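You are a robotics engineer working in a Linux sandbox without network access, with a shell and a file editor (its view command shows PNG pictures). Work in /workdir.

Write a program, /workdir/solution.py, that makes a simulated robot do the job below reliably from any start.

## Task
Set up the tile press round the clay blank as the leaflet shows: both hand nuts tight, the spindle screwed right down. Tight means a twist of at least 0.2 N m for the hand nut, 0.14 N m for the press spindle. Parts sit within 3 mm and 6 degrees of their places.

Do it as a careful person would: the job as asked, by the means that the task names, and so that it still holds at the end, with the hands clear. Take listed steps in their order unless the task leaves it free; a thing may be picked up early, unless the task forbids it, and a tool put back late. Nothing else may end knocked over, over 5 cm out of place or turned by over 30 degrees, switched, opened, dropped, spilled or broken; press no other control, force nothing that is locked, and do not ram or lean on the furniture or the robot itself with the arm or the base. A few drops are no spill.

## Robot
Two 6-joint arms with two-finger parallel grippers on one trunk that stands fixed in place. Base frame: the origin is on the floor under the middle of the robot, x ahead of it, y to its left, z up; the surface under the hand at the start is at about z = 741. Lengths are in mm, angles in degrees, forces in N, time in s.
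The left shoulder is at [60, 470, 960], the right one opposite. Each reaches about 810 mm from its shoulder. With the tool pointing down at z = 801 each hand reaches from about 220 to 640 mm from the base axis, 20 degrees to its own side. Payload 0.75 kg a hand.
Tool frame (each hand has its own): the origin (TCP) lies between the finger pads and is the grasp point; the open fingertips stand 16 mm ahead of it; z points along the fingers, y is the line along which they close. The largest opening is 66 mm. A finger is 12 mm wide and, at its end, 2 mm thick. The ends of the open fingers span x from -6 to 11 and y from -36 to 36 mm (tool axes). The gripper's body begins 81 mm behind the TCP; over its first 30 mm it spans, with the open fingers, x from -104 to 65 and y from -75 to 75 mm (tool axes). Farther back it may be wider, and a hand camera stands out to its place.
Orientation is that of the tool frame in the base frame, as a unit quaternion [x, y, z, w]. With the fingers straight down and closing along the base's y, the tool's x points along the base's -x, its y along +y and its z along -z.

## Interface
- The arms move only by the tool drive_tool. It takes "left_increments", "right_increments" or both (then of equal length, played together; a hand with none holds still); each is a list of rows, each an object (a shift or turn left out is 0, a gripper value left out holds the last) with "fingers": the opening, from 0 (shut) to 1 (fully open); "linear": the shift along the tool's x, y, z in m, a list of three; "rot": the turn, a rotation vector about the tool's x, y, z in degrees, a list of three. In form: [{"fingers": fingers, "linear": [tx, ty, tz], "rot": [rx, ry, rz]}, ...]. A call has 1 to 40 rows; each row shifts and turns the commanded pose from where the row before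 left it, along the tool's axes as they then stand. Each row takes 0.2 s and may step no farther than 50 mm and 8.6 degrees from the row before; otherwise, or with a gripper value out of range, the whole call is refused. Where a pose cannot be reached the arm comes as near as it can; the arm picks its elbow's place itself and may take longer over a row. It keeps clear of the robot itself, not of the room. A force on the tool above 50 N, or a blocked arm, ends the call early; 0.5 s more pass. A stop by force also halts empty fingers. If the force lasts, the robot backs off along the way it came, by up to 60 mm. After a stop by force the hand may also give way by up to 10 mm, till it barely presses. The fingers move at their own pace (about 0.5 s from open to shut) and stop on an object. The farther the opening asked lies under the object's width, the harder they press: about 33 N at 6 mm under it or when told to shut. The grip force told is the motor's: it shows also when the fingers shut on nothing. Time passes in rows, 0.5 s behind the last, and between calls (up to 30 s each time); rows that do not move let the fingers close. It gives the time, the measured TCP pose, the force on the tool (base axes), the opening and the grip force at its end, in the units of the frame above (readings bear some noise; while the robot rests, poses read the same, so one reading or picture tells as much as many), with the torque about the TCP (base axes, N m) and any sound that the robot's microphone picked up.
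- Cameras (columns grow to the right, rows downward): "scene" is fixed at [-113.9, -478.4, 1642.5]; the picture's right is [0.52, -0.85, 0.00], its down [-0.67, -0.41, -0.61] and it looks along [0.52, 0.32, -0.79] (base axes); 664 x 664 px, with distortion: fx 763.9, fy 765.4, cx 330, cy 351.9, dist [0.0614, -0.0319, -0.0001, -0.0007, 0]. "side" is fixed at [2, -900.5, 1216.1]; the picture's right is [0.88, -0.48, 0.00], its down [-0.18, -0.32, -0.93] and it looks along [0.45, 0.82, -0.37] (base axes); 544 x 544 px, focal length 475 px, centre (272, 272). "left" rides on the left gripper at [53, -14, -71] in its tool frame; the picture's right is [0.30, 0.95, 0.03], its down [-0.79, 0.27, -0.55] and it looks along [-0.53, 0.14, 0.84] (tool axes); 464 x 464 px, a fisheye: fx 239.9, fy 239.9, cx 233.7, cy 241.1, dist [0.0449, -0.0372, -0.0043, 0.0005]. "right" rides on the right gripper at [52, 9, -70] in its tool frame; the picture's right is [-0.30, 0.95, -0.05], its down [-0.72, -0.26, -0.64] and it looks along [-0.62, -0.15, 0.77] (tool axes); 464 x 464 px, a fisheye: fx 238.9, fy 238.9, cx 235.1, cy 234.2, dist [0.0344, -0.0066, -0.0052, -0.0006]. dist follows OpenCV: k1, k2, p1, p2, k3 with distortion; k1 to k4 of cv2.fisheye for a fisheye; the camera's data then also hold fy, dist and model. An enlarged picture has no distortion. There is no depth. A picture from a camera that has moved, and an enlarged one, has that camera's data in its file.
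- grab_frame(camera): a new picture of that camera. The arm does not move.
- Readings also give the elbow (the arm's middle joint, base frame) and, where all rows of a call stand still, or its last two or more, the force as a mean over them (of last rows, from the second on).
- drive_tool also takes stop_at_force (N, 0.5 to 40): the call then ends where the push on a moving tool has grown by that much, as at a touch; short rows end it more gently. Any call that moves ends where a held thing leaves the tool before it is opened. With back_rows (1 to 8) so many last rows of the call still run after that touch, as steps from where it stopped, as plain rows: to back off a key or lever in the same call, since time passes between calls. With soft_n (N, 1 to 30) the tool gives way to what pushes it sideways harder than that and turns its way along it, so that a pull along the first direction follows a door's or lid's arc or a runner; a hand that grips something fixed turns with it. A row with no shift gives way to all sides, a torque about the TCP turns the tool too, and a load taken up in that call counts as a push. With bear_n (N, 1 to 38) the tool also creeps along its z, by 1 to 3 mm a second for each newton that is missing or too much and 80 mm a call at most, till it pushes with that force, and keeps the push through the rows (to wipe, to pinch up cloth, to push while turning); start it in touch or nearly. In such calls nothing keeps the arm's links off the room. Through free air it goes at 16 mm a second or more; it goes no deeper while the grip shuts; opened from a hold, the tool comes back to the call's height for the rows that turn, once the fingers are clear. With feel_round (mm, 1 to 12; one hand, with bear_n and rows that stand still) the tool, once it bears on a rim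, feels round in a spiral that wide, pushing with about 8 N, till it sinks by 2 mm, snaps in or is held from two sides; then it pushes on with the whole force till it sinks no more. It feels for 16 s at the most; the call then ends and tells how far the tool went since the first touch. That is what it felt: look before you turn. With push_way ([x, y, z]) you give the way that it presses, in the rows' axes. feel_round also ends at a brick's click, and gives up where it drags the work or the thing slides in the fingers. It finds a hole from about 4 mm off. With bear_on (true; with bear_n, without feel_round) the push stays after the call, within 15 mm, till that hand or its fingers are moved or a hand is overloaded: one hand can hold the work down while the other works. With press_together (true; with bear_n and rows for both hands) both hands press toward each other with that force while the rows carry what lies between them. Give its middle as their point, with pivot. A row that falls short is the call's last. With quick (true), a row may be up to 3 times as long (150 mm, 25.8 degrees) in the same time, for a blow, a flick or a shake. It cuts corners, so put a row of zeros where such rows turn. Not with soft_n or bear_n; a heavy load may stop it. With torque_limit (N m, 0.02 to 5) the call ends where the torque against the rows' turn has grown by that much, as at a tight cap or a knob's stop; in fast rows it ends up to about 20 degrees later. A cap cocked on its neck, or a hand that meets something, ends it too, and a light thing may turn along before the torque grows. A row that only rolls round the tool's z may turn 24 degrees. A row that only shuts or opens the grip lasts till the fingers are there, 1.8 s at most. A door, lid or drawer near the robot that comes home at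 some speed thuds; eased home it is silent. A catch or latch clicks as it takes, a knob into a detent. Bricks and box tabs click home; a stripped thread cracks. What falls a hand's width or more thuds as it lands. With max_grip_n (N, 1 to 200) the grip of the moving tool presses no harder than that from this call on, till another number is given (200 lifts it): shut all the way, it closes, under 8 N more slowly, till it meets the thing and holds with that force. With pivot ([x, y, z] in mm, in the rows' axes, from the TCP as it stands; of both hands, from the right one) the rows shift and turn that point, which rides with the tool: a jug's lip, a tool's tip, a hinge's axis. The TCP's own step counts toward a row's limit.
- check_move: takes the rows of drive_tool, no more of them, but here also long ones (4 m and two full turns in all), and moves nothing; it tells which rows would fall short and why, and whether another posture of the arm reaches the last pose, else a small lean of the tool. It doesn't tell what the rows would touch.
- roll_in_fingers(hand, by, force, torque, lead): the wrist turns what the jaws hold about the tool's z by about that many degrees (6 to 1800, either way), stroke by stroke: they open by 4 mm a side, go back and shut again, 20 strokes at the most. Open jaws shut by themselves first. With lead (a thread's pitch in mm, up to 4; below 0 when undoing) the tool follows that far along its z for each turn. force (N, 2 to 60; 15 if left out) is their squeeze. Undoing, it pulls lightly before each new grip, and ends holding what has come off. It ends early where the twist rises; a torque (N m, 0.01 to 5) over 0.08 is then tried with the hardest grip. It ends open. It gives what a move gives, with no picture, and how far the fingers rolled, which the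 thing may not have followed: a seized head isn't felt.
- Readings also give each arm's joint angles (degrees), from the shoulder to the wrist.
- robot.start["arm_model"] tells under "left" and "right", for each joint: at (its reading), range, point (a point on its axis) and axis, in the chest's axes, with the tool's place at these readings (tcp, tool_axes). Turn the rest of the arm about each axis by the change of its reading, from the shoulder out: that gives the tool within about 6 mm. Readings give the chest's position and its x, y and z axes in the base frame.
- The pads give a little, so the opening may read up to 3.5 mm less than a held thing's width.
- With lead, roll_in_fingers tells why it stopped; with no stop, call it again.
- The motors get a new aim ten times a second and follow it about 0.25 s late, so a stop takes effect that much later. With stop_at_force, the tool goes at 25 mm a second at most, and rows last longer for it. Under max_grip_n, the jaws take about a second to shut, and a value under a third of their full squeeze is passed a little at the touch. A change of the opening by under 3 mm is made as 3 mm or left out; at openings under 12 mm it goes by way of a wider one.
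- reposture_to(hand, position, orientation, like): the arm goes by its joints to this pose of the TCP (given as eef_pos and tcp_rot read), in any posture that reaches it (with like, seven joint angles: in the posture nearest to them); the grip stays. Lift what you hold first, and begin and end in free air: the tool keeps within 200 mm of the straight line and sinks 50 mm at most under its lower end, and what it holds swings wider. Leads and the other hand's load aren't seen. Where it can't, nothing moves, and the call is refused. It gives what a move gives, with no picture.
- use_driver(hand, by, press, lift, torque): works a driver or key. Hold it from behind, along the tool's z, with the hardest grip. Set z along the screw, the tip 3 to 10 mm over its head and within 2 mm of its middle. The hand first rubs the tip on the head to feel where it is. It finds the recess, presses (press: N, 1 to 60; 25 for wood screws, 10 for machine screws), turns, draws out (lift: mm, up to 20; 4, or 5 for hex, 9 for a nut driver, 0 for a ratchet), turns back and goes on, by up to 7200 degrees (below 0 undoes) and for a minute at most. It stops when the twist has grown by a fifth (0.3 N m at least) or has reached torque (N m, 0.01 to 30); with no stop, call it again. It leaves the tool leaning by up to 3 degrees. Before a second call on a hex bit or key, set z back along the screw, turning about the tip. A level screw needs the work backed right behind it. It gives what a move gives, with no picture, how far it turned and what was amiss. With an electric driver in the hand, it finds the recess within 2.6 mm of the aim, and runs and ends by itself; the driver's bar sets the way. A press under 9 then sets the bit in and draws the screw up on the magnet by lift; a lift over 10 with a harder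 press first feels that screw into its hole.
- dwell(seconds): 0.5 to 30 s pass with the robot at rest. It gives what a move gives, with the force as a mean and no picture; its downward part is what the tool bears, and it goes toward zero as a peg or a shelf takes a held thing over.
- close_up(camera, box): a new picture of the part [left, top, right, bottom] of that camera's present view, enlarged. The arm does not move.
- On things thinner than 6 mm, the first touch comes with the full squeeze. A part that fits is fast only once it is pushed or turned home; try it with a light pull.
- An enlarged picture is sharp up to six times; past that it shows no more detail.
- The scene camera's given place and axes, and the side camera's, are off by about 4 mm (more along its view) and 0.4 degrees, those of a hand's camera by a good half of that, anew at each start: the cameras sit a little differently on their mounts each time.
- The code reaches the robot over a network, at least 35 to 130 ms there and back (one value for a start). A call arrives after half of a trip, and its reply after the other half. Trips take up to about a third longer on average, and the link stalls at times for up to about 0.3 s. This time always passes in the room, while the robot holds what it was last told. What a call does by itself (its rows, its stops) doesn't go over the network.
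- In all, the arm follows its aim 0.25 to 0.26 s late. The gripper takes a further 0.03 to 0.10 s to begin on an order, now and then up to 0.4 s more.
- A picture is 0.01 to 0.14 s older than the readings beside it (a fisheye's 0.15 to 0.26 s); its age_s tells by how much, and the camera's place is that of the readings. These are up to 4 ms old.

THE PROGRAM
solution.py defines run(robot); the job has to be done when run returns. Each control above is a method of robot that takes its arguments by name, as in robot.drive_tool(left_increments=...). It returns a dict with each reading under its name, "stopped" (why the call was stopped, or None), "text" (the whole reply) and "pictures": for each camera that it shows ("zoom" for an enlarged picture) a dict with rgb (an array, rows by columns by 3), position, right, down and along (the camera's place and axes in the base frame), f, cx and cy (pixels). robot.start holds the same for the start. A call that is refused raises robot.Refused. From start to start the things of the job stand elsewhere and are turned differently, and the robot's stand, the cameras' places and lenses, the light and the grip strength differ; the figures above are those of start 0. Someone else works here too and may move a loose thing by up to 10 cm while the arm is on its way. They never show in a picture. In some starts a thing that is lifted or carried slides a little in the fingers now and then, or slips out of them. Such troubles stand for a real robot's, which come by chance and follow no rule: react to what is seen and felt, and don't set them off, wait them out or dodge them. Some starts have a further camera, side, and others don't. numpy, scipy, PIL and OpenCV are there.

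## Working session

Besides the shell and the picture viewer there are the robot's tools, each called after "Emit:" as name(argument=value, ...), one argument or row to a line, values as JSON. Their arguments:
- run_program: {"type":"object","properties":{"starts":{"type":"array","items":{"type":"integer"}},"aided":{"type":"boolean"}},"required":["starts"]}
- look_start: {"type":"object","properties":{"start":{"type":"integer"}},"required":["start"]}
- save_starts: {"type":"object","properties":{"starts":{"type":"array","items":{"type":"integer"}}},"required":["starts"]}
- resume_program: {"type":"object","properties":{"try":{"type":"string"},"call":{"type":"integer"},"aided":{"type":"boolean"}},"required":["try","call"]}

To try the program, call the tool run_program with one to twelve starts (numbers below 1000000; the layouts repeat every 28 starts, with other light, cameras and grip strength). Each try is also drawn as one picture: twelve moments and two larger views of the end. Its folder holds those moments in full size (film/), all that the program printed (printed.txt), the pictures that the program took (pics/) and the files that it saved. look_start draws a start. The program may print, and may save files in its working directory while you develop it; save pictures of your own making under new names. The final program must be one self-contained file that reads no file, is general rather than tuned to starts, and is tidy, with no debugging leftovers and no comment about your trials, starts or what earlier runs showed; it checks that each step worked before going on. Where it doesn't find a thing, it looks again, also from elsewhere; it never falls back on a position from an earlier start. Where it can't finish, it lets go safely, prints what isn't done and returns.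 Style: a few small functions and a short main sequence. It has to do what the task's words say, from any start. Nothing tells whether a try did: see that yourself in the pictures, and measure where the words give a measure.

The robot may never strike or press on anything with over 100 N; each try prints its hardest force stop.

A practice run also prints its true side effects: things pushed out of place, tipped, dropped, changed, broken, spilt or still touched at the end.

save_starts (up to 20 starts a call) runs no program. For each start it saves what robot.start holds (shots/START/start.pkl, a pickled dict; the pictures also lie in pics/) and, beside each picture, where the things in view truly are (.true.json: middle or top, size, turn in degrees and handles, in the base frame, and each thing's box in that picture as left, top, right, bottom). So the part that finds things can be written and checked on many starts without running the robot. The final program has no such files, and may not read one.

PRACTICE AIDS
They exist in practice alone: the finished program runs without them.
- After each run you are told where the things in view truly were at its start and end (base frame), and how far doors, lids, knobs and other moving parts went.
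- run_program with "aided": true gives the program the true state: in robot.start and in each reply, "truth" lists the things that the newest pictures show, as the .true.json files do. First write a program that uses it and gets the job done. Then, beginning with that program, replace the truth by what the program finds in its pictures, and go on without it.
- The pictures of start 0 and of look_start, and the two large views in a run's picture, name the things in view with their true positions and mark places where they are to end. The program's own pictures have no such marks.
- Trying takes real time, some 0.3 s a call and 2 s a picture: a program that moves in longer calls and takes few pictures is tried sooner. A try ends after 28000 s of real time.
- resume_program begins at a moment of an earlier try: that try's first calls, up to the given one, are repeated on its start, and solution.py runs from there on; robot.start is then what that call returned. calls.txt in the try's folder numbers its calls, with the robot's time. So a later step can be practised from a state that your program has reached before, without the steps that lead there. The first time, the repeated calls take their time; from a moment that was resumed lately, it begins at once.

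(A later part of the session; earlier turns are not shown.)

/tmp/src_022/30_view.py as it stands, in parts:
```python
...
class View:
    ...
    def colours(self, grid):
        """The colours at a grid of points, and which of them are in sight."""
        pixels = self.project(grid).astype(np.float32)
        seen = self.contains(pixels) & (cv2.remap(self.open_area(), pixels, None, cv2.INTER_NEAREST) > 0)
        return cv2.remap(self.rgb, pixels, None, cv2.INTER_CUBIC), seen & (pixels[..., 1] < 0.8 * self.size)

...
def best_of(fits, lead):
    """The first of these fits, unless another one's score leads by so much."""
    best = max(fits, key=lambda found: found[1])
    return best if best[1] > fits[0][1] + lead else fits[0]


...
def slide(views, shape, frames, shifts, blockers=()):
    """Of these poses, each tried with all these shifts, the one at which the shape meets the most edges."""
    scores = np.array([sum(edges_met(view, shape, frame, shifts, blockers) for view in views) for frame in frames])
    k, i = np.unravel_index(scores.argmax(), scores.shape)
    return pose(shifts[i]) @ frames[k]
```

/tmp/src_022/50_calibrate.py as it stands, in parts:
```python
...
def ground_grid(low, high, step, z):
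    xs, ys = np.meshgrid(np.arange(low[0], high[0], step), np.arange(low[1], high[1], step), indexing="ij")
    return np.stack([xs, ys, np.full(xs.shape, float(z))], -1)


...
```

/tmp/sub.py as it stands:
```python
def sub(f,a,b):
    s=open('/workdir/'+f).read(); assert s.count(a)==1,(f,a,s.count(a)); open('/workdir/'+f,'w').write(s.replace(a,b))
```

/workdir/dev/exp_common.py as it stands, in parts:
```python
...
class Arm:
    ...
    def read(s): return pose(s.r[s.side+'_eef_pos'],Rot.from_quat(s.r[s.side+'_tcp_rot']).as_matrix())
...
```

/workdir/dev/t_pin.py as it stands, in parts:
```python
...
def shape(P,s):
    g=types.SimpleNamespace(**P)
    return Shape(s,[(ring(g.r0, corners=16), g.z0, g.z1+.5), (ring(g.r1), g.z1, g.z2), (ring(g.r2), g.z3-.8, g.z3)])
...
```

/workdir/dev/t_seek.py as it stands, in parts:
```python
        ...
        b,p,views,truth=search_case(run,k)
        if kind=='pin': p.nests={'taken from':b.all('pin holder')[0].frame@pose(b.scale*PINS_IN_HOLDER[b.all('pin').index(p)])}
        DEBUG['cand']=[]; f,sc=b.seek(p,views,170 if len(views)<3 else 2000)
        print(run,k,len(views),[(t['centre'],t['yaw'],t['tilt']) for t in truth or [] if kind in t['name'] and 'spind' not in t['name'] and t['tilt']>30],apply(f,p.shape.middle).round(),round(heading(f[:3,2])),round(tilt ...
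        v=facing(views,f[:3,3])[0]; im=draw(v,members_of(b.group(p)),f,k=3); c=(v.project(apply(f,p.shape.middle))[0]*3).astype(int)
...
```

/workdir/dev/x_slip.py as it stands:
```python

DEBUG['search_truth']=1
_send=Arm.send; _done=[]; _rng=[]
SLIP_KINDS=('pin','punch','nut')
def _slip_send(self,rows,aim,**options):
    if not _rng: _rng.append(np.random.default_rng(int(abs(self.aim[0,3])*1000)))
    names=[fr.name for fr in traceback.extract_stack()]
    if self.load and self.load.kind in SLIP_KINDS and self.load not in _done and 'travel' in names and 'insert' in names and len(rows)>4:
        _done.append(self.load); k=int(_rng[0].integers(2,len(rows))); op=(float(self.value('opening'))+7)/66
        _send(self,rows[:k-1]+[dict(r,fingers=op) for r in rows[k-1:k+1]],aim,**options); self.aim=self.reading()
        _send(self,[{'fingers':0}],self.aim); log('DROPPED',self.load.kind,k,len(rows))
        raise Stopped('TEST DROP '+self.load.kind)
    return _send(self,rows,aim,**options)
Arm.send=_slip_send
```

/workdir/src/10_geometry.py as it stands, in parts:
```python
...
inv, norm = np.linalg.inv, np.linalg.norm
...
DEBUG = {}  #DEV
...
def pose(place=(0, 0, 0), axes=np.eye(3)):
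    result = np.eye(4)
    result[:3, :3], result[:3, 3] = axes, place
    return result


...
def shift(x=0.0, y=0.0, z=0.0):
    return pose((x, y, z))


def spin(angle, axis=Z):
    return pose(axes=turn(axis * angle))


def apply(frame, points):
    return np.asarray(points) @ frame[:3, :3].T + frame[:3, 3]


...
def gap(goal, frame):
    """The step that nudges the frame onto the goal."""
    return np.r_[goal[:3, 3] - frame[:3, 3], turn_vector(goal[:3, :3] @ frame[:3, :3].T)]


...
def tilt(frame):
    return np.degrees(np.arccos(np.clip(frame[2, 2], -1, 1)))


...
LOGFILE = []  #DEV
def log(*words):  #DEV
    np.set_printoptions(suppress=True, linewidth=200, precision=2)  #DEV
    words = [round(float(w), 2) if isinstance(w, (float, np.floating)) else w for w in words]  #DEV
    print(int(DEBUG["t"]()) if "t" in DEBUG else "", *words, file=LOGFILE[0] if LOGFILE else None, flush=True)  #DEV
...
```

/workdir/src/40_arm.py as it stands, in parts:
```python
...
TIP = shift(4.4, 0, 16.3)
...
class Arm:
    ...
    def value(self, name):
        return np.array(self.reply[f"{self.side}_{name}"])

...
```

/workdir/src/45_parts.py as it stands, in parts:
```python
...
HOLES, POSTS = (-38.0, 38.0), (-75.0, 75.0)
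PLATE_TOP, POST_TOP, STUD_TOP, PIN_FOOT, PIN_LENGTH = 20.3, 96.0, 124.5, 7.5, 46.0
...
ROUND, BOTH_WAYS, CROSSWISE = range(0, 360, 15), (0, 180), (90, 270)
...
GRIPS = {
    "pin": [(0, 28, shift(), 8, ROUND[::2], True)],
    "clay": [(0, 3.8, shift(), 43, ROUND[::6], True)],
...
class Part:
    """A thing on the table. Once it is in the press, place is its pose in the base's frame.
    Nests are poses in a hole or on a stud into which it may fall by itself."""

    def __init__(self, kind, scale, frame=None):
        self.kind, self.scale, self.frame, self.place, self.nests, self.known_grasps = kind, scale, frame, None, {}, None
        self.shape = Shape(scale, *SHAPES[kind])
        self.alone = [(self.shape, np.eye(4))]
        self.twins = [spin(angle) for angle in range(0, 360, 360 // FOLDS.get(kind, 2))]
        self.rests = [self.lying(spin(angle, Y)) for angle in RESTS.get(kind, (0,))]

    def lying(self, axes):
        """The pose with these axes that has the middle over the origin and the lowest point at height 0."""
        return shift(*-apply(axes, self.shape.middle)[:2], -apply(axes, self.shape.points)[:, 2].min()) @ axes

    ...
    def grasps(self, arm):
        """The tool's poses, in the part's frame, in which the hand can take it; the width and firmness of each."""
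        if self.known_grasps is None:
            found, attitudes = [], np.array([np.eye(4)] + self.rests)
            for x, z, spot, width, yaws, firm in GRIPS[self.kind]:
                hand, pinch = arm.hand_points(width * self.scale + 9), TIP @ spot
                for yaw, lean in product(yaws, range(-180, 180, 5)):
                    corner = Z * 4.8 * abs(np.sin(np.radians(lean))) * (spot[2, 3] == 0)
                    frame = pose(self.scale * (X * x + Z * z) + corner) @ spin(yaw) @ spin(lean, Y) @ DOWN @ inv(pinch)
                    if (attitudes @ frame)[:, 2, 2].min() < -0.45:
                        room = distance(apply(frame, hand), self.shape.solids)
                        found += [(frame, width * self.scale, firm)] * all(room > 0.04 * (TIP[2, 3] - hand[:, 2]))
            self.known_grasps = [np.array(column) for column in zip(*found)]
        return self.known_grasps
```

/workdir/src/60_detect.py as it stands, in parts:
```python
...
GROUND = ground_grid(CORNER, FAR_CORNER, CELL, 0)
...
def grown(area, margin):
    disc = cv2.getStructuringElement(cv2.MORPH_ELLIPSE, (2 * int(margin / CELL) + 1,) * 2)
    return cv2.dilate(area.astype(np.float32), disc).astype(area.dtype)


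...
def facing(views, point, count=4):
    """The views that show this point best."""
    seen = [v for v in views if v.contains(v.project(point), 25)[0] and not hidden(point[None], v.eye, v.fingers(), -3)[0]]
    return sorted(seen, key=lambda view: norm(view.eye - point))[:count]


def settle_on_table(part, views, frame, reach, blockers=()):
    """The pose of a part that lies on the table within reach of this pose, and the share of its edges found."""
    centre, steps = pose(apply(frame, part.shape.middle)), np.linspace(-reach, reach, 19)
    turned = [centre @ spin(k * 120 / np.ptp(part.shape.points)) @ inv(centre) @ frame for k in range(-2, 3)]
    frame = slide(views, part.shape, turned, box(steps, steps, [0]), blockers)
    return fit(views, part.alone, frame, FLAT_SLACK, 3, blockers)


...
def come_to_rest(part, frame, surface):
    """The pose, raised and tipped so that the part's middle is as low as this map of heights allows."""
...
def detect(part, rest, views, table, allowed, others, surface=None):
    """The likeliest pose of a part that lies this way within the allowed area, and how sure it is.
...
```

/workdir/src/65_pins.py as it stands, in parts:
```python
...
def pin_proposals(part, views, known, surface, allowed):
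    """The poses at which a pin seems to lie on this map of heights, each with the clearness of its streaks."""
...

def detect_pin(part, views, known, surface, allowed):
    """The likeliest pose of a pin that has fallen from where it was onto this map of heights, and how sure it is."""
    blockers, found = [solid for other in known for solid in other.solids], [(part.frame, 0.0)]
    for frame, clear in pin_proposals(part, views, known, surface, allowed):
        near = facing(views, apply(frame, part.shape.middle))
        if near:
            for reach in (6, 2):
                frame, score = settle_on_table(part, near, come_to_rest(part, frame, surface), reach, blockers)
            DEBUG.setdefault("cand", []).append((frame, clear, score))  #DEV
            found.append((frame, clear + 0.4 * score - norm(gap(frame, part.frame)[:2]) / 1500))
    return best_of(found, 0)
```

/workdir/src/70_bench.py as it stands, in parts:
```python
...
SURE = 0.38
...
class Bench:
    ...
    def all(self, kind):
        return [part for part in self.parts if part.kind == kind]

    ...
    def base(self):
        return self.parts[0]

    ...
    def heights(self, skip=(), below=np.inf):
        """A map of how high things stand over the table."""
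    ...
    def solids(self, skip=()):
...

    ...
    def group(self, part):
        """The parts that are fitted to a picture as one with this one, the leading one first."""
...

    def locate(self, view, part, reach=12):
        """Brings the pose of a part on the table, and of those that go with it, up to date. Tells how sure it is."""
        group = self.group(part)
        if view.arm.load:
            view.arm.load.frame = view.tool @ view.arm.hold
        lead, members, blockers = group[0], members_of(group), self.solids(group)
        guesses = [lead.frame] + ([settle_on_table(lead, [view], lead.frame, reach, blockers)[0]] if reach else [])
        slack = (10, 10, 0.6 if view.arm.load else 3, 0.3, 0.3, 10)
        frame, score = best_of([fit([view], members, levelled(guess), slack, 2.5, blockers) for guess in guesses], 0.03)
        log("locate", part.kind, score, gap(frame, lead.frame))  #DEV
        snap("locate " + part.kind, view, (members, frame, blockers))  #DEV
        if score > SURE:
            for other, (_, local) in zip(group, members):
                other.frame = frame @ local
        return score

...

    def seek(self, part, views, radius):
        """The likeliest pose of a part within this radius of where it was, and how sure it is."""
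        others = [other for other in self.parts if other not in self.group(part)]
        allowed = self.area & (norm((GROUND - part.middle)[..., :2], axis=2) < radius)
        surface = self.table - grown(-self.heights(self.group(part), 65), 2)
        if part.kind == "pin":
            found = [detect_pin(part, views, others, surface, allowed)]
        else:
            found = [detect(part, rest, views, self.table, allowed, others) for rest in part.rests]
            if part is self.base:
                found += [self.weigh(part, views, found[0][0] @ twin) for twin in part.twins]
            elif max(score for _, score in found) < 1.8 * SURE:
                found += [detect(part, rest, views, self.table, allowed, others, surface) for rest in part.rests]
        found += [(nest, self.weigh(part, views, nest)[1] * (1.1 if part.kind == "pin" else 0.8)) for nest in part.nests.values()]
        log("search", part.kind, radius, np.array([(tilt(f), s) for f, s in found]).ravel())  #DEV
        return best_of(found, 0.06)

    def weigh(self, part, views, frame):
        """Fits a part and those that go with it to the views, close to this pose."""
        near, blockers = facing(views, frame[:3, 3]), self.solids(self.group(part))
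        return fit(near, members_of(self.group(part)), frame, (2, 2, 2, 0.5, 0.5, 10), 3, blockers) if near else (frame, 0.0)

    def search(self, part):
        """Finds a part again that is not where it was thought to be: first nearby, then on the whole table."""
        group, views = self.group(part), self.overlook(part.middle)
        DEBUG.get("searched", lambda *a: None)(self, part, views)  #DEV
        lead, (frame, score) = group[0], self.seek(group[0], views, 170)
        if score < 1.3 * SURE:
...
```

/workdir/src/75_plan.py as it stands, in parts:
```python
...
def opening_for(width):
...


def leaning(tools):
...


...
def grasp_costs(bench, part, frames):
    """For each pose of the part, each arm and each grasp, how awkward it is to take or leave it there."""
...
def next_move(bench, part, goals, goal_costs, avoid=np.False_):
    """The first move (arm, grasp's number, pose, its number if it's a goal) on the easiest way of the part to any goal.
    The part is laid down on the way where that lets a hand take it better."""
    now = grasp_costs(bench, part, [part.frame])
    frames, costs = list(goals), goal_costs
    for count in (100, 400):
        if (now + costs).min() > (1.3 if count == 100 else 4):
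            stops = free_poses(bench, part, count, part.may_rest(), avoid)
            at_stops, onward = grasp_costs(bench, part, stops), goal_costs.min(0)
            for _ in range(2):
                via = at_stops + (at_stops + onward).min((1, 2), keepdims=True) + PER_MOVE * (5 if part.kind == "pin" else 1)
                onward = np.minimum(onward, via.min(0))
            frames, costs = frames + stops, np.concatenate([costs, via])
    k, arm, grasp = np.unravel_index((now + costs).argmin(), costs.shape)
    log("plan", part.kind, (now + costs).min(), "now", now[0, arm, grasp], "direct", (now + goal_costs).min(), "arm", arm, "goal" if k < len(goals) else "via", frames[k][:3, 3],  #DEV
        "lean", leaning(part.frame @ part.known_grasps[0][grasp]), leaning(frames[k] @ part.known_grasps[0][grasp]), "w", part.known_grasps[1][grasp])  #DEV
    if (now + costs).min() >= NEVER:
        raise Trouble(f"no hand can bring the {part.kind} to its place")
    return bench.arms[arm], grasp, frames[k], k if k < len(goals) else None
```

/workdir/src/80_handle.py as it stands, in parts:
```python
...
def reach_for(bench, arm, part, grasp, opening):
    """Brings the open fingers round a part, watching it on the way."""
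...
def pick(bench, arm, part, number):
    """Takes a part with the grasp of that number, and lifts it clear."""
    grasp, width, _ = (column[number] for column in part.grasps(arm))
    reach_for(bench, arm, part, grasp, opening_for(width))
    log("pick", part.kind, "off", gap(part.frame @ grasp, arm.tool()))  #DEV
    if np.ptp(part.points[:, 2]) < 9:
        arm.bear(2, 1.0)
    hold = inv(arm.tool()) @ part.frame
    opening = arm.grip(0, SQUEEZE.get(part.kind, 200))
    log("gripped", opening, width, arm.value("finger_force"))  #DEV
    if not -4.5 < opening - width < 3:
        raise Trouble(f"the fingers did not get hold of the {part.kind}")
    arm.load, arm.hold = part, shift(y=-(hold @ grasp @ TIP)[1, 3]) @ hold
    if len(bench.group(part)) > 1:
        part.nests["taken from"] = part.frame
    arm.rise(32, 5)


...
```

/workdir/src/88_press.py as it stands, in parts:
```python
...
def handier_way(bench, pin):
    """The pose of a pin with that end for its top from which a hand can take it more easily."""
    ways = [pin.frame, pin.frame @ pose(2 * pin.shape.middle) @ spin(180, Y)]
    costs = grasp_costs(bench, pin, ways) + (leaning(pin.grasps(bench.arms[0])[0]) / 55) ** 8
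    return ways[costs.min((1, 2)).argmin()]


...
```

View /tmp/m.png

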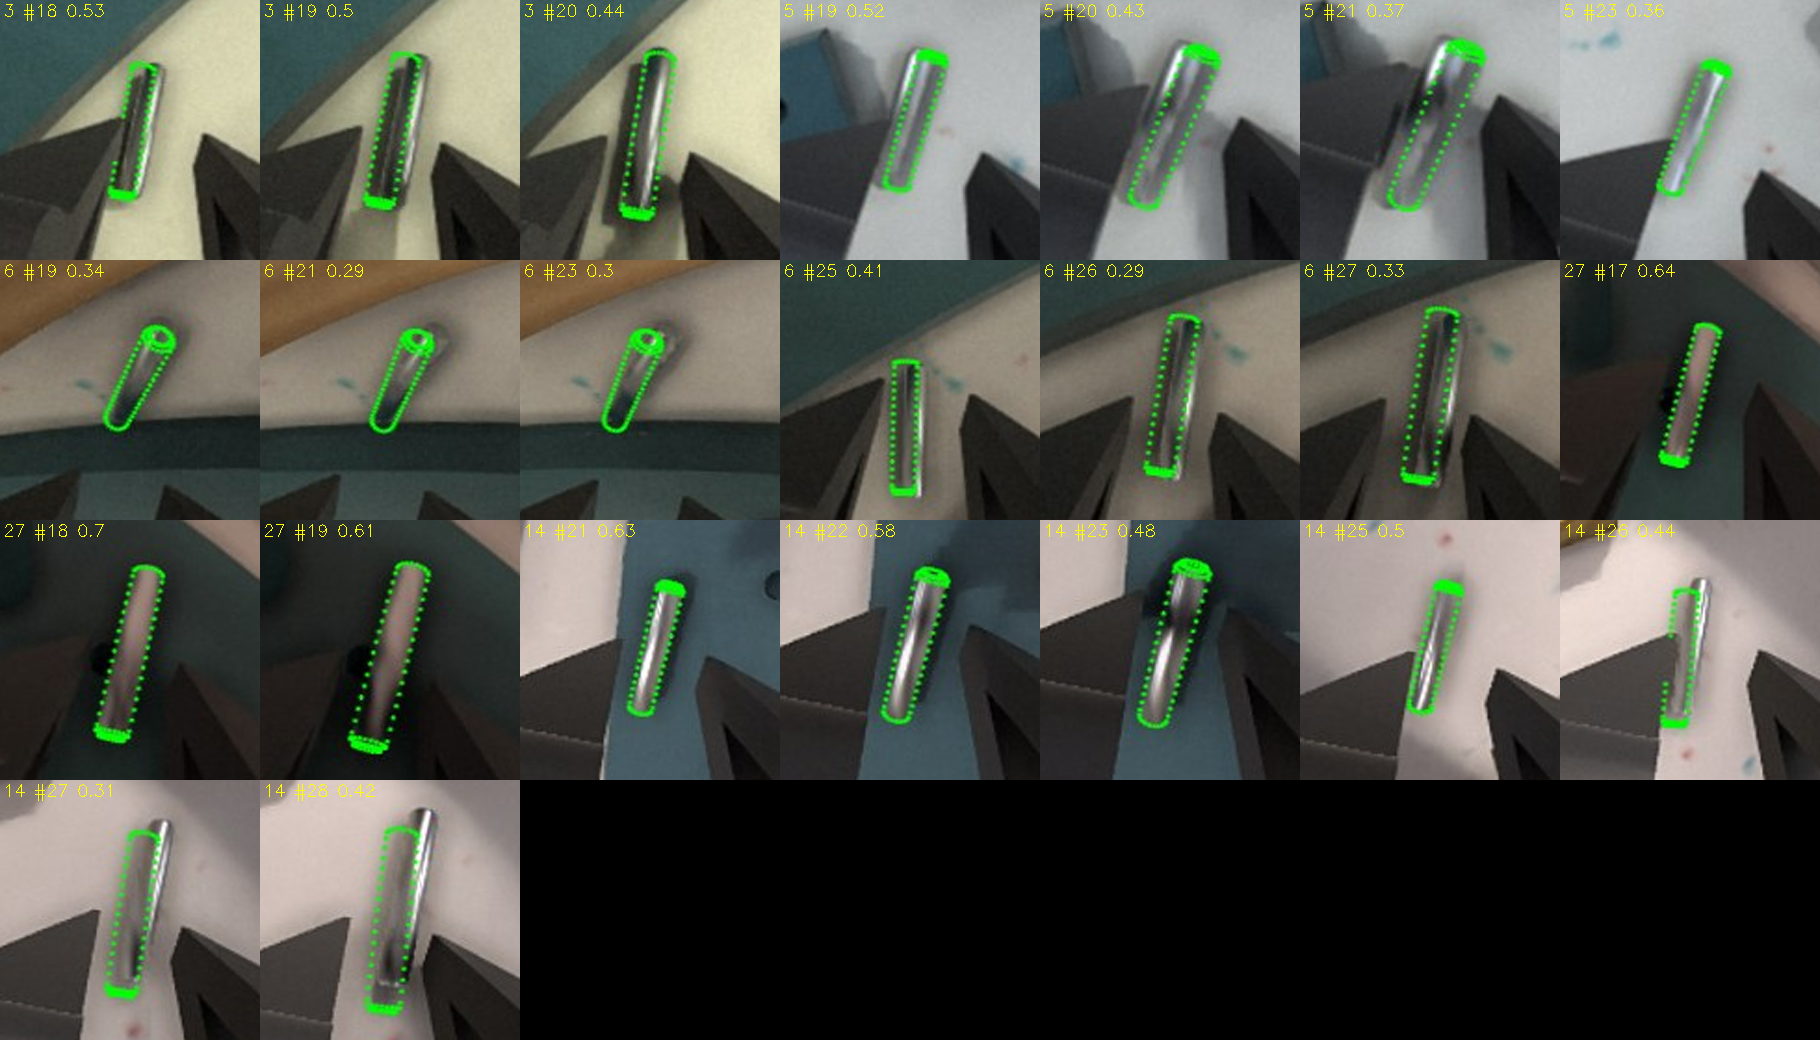

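```bash
cd /workdir && python3 - <<'E'
exec(open('/workdir/dev/sub.py').read())
f='src/65_pins.py'
s=open(f).read()
s=s[:s.index('def detect_pin')]+'''def lying_pins(part, views, known, surface, allowed):
    """The poses at which a pin may lie that has fallen from where it was onto this map of heights, and how sure each is."""
    blockers = [solid for other in known for solid in other.solids]
    for frame, clear in pin_proposals(part, views, known, surface, allowed):
        near = facing(views, apply(frame, part.shape.middle))
        if near:
            for reach in (6, 2):
                frame, score = settle_on_table(part, near, come_to_rest(part, frame, surface), reach, blockers)
            DEBUG.setdefault("cand", []).append((frame, clear, score))  #DEV
            yield come_to_rest(part, frame, surface), clear + 0.4 * score - norm(gap(frame, part.frame)[:2]) / 1500


def standing_pin(part, views, blockers, surface):
    """The likeliest pose of a pin that has landed on its end, under where it was."""
    feet = (GROUND + Z * surface[..., None])[norm((GROUND - part.middle)[..., :2], axis=2) < 36]
    return slide(views, part.shape, [pose(feet.max(0) * Z + feet.mean(0) * (X + Y))], feet - feet.max(0) * Z - feet.mean(0) * (X + Y), blockers)


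def empty_hole(views, frame):
    """Whether the views show a black hole where a pin would stand in this pose."""
    mouths = [view.colours(apply(frame, ground_grid((-9, -9), (10, 10), 1, 14)))[0].mean(2) for view in facing(views, frame[:3, 3])]
    return sum(cv2.blur(grey, (5, 5))[6:13, 6:13].min() / (np.median(grey) + 1) - 0.3 for grey in mouths) < 0
'''
open(f,'w').write(s)
f='src/70_bench.py'
s=open(f).read()
a=s.index('    def seek(self'); b=s.index('    def weigh(self')
s=s[:a]+'''    def seek(self, part, views, radius):
        """The likeliest pose of a part within this radius of where it was, and how sure it is."""
        others = [other for other in self.parts if other not in self.group(part)]
        allowed = self.area & (norm((GROUND - part.middle)[..., :2], axis=2) < radius)
        surface = self.table - grown(-self.heights(self.group(part), 45 if part.kind == "pin" else 65), 2)
        if part.kind == "pin":
            return self.seek_pin(part, views, others, surface, allowed)
        found = [detect(part, rest, views, self.table, allowed, others) for rest in part.rests]
        if part is self.base:
            found += [self.weigh(part, views, found[0][0] @ twin) for twin in part.twins]
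        elif max(score for _, score in found) < 1.8 * SURE:
            found += [detect(part, rest, views, self.table, allowed, others, surface) for rest in part.rests]
        found += [(nest, 0.8 * self.weigh(part, views, nest)[1]) for nest in part.nests.values()]
        log("search", part.kind, radius, np.array([(tilt(f), s) for f, s in found]).ravel())  #DEV
        return best_of(found, 0.06)

    def seek_pin(self, pin, views, others, surface, allowed):
        """The likeliest pose of a fallen pin: in a hole, on its end or lying. Places where it was missed count less."""
        frame, score = self.weigh(pin, views, standing_pin(pin, views[:2], self.solids([pin]), surface))
        found = [(nest, 1.1 * self.weigh(pin, views, nest)[1]) for nest in pin.nests.values()] + [(frame, 0.85 * score)]
        found = [(frame, score * (not empty_hole(views, frame))) for frame, score in found]
        found += lying_pins(pin, views, others, surface, allowed)
        log("search", pin.kind, len(views), np.array([(tilt(f), s) for f, s in found]).ravel())  #DEV
        return best_of([(frame, score * 0.85 ** sum(norm(apply(frame, pin.shape.middle) - place) < 10 for place in pin.misses))
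                        for frame, score in found], 0)

'''+s[b:]
open(f,'w').write(s)
sub(f,'''        log("locate", part.kind, score, gap''','''        score *= 1.5 if lead.kind == "pin" else 1
        log("locate", part.kind, score, gap''')
f='src/80_handle.py'
sub(f,'''    reach_for(bench, arm, part, grasp, opening_for(width))
''','''    part.misses.append(part.middle)
    reach_for(bench, arm, part, grasp, opening_for(width))
    if len(bench.group(part)) > 1:
        part.nests["taken from"] = part.frame
''')
sub(f,'''    arm.load, arm.hold = part, shift(y=-(hold @ grasp @ TIP)[1, 3]) @ hold
    if len(bench.group(part)) > 1:
        part.nests["taken from"] = part.frame
''','''    arm.load, arm.hold, part.misses = part, shift(y=-(hold @ grasp @ TIP)[1, 3]) @ hold, []
''')
f='src/45_parts.py'
sub(f,'''    Nests are poses in a hole or on a stud into which it may fall by itself."""''','''    Nests are poses in a hole or on a stud into which it may fall by itself; misses are places where a hand failed to take it."""''')
sub(f,'''        self.kind, self.scale, self.frame, self.place, self.nests, self.known_grasps = kind, scale, frame, None, {}, None
''','''        self.kind, self.scale, self.frame, self.place = kind, scale, frame, None
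        self.nests, self.misses, self.known_grasps = {}, [], None
''')
sub(f,'''    "pin": [(0, 28, shift(), 8, ROUND[::2], True)],''','''    "pin": [(0, 28, shift(), 8, ROUND[::2], True), (0, 39, shift(), 8, BOTH_WAYS, False)]
    + [(0, 23, shift(x, 0, -1) @ spin(90, X), PIN_LENGTH, ROUND, False) for x in (-3.5, 3.5)],''')
sub(f,'''product(yaws, range(-180, 180, 5)):''','''product(yaws, range(-180, 180, 5) if spot[2, 2] > 0.5 else BOTH_WAYS):''')
f='src/75_plan.py'
sub(f,'''    now = grasp_costs(bench, part, [part.frame])
''','''    now = np.minimum(grasp_costs(bench, part, [part.frame]), grasp_costs(bench, part, [shift(z=3) @ part.frame]) + 5)
''')
f='src/88_press.py'
sub(f,'''    costs = grasp_costs(bench, pin, ways) + (leaning(pin.grasps(bench.arms[0])[0]) / 55) ** 8
''','''    costs = grasp_costs(bench, pin, ways) + np.interp(leaning(pin.grasps(bench.arms[0])[0]), (45, 60, 65), (0, 0.5, 4))
''')
sub('dev/t_seek.py',"        DEBUG['cand']=[]; f,sc","        if kind=='pin' and k>ks[0]+3: continue\n        LOGFILE[:]=[]; DEBUG['cand']=[]; f,sc")
sub('dev/t_seek.py',"PINS_IN_HOLDER[b.all('pin').index(p)])}","PINS_IN_HOLDER[b.all('pin').index(p)]),'seat':b.base.frame@pose(b.scale*np.array([HOLES[b.all('pin').index(p)],0,PIN_FOOT]))}")
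sub('dev/t_seek.py',""",[f'{c[1]:.2f}/{c[2]:.2f}' for c in DEBUG['cand']][:3] if kind=='pin' else '')""",")")
E
python3 dev/t_seek.py pin 028 | cut -c1-150
```

```text
 search pin 2 [ 0.14  0.42  0.24  0.    0.05  0.24 90.    0.2  90.    0.07 90.    0.18 90.    0.09 90.    0.07]
028_start14 1 2 [] [277.  38. 767.] 140 0 0.42
 search pin 16 [  0.14   0.61   0.24   0.     0.04   0.15  90.02   0.22   0.01   0.21  90.01   0.22  90.     0.27 172.58   0.15]
028_start14 2 16 [] [277.  38. 767.] 140 0 0.61
 search pin 2 [ 0.26  0.    0.03  0.    0.03  0.34 90.    0.88 90.    0.23 90.    0.18 90.    0.18 90.    0.12]
028_start14 3 2 [([344.0, -6.0, 763.0], -25.0, 90)] [349.  -7. 764.] 65 90 0.88
 search pin 2 [ 0.07  0.    0.2   0.    0.04  0.37 90.    0.19 90.    0.14 90.    0.05 90.    0.16 90.    0.09]
028_start16 2 2 [] [384. -35. 778.] -97 0 0.37
 search pin 16 [  0.07   0.     0.2    0.     0.12   0.36  93.57   0.11  86.64   0.07  98.86   0.02 157.14  -0.03  90.     0.05]
028_start16 3 16 [] [384. -35. 779.] -166 0 0.36
 search pin 2 [ 0.15  0.62  0.11  0.    0.08  0.18 90.    0.14 89.44  0.17 90.    0.04 90.    0.11 90.    0.06]
028_start27 0 2 [] [334. 183. 775.] -129 0 0.62
 search pin 2 [ 0.19  0.    0.05  0.    0.09  0.23 90.    0.52 90.    0.1  90.    0.06 94.38  0.15 93.36  0.25]
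028_start27 1 2 [([502.0, 236.0, 774.0], 90.0, 90)] [498. 238. 773.] 0 90 0.52
 search pin 2 [ 0.01  0.    0.23  0.    0.11  0.24 90.    0.64 90.   -0.06 90.   -0.04 90.    0.03 90.   -0.01]
028_start3 2 2 [([373.0, -111.0, 739.0], -19.0, 90)] [ 378. -110.  738.] 73 90 0.64
 search pin 2 [ 0.07  0.04  0.29  0.    0.02  0.24 90.    0.96 90.    0.08 90.    0.09 87.16  0.07 90.   -0.03]
028_start3 3 2 [([361.0, -233.0, 760.0], 132.0, 90), ([417.0, -165.0, 765.0], -158.0, 180)] [ 364. -230.  760.] 42 90 0.96
 search pin 2 [ 0.07  0.03  0.29  0.    0.03  0.07 90.    1.05 90.    0.15 90.    0.16 76.34  0.11 90.   -0.03]
028_start3 4 2 [([361.0, -233.0, 760.0], 132.0, 90), ([417.0, -165.0, 765.0], -158.0, 180)] [ 363. -230.  760.] 40 90 1.05
 search pin 2 [ 0.07  0.04  0.29  0.    0.05  0.48 90.    1.01 90.    0.16 90.    0.14 76.38  0.1  90.   -0.05]
028_start3 5 2 [([361.0, -233.0, 760.0], 132.0, 90), ([417.0, -165.0, 765.0], -158.0, 180)] [ 363. -229.  760.] 39 90 1.01
 search pin 2 [ 0.09  0.    0.27  0.1   0.04  0.26 90.    0.39 90.    0.18 90.    0.16 90.    0.15 90.    0.  ]
028_start5 1 2 [([347.0, 188.0, 735.0], -129.0, 90)] [348. 195. 732.] 136 90 0.39
 search pin 16 [  0.09   0.     0.27   0.     0.03   0.19  90.     0.59  87.18   0.22  90.     0.13  90.     0.07 130.49   0.14]
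028_start5 2 16 [([347.0, 188.0, 735.0], -129.0, 90)] [349. 194. 732.] 138 90 0.59
 search pin 2 [ 0.09  0.    0.27  0.    0.02  0.18 90.    0.63 90.    0.11 90.    0.04 90.    0.06 90.    0.06]
028_start5 3 2 [([369.0, 251.0, 734.0], -45.0, 90)] [370. 255. 732.] 52 90 0.63
 search pin 2 [ 0.1   0.    0.27  0.08  0.03  0.34 90.    0.68 90.    0.2  90.    0.17 90.    0.02 90.    0.02]
028_start5 4 2 [([369.0, 251.0, 734.0], -45.0, 90)] [367. 255. 732.] 48 90 0.68
 search pin 2 [ 0.19  0.    0.24  0.79  0.07  0.05 90.    0.17 90.    0.13 75.16  0.03 90.    0.08 90.    0.03]
028_start6 2 2 [] [388.  99. 765.] 117 0 0.79
 search pin 2 [ 0.31  0.    0.16  0.    0.03  0.3  90.    0.57 90.    0.24 90.    0.27 90.    0.11 90.    0.21]
028_start6 3 2 [([395.0, 194.0, 741.0], 8.0, 90)] [389. 189. 740.] 102 90 0.57
 search pin 2 [ 0.31  0.    0.16  0.    0.05  0.22 90.    0.57 90.    0.2  90.    0.18 90.    0.   90.    0.13]
028_start6 4 2 [([395.0, 194.0, 741.0], 8.0, 90)] [388. 189. 740.] 108 90 0.57
 search pin 2 [ 0.31  0.    0.16  0.    0.02  0.2  90.    0.69 90.    0.21 90.    0.17 90.    0.17 90.    0.01]
028_start6 5 2 [([395.0, 194.0, 741.0], 8.0, 90)] [394. 193. 740.] 109 90 0.69
```

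View /tmp/m.png

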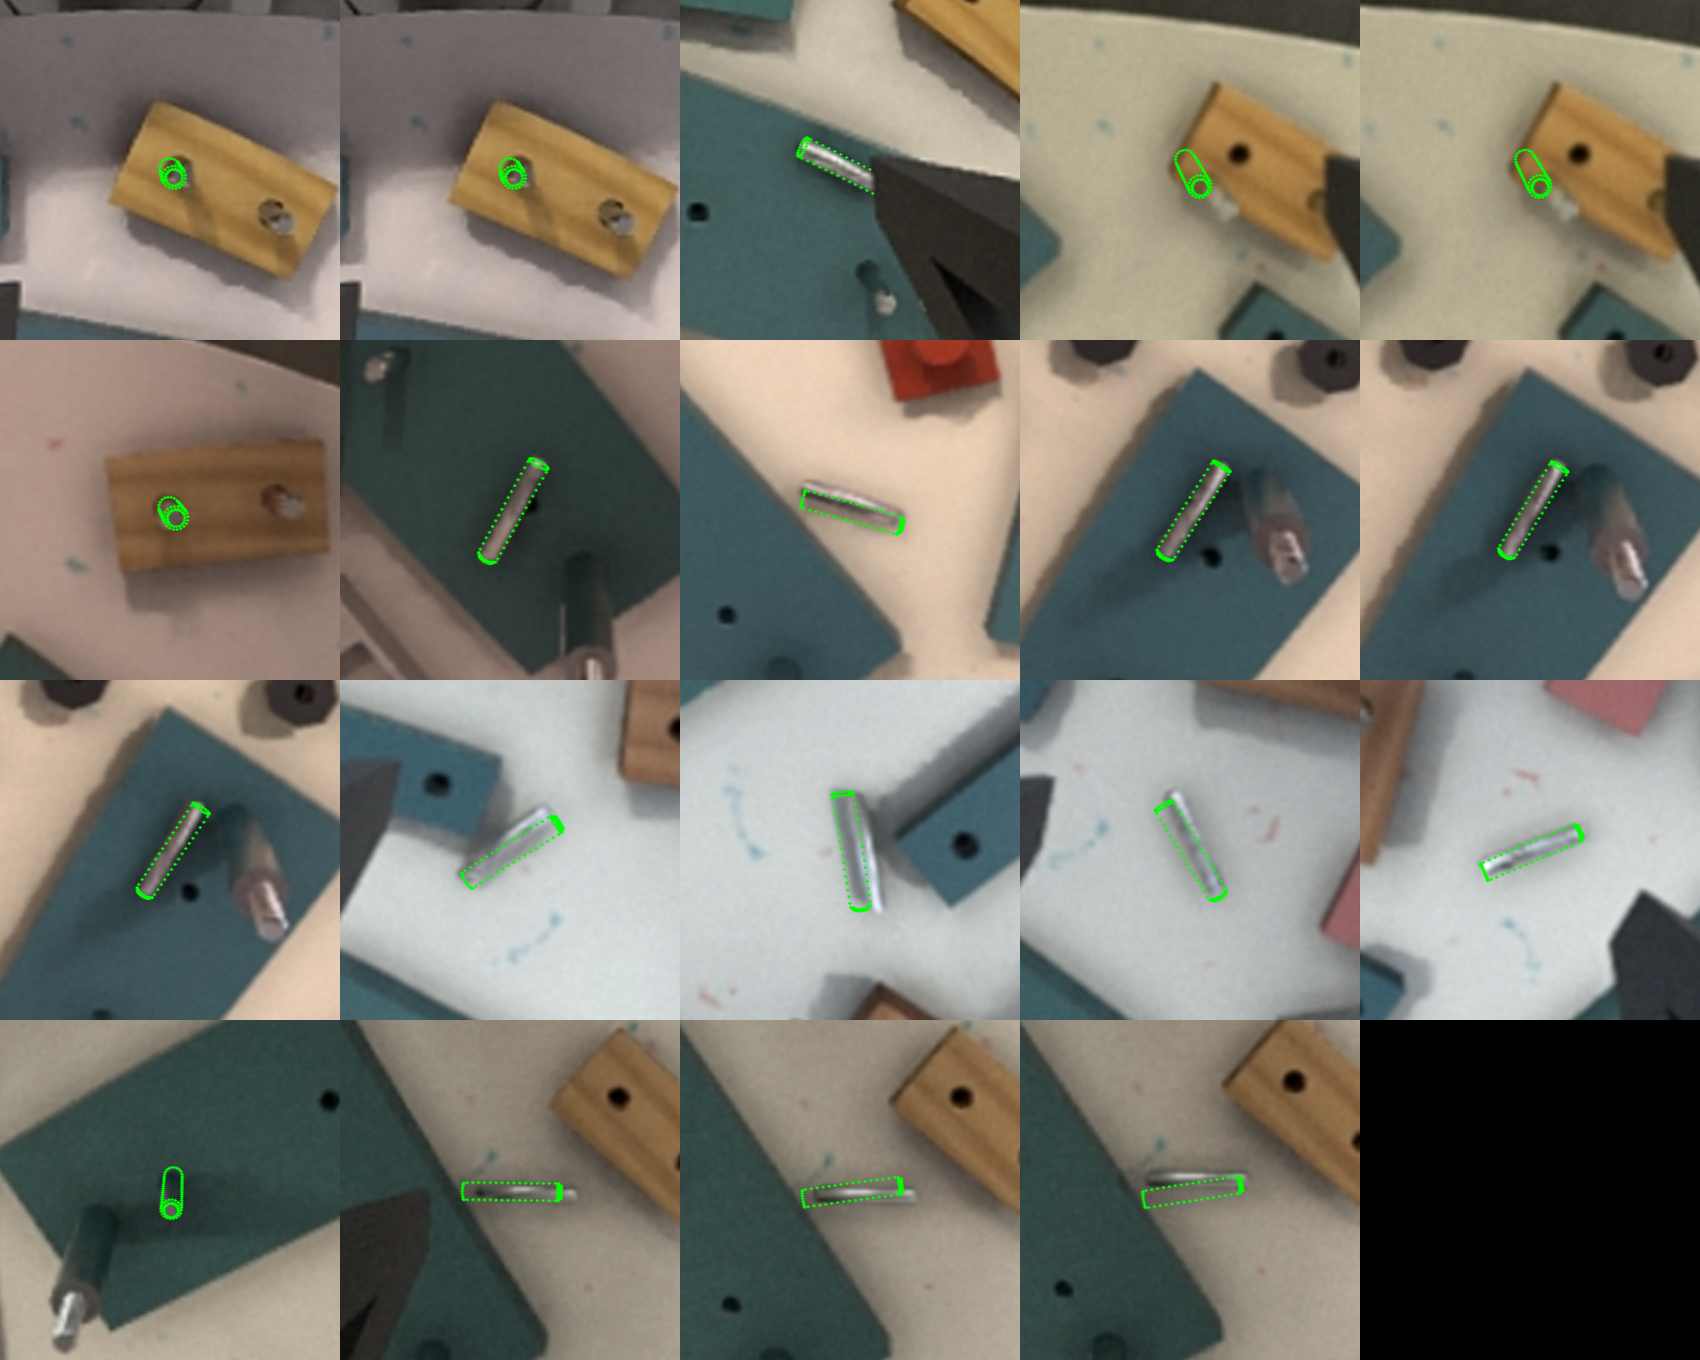

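```bash
cd /workdir && python3 - <<'E'
exec(open('/workdir/dev/sub.py').read())
f='src/65_pins.py'
sub(f,"def standing_pin(part, views, blockers, surface):","def standing_pin(part, views, surface):")
sub(f,"[pose(feet.max(0) * Z + feet.mean(0) * (X + Y))], feet - feet.max(0) * Z - feet.mean(0) * (X + Y), blockers)","[pose(feet.mean(0))], feet - feet.mean(0))")
sub('src/70_bench.py',"standing_pin(pin, views[:2], self.solids([pin]), surface)","standing_pin(pin, views[:2], surface)")
sub('dev/x_slip.py',"SLIP_KINDS=('pin','punch','nut')","SLIP_KINDS=('die','mould','clay','crossbar','spindle')")
sub('dev/x_slip.py',"op=(float(self.value('opening'))+7)/66","op=min(1,(float(self.value('opening'))+7)/66)")
E
dev/build.sh dev/hooks.py dev/x_slip.py; timeout 500 python3 dev/t_plan.py 0 12 2>&1 | tail -8 | cut -c1-200
```

```text
0 croR0> punR10> D11R4 D13R0 |0.0 pinR10 pinR15 dieL5> dieR10 mouL0> mouR15 claR0 punR5 croR0 nutR5 nutL5> nutR5 spiR49 t22
12 D8R0 |4.6 pinR40 pinR35 dieL50> dieR5 mouL5> mouR10 claR5 punR0 croR0 nutR5 nutL10> nutR10 spiR29> spiR52 t14
```

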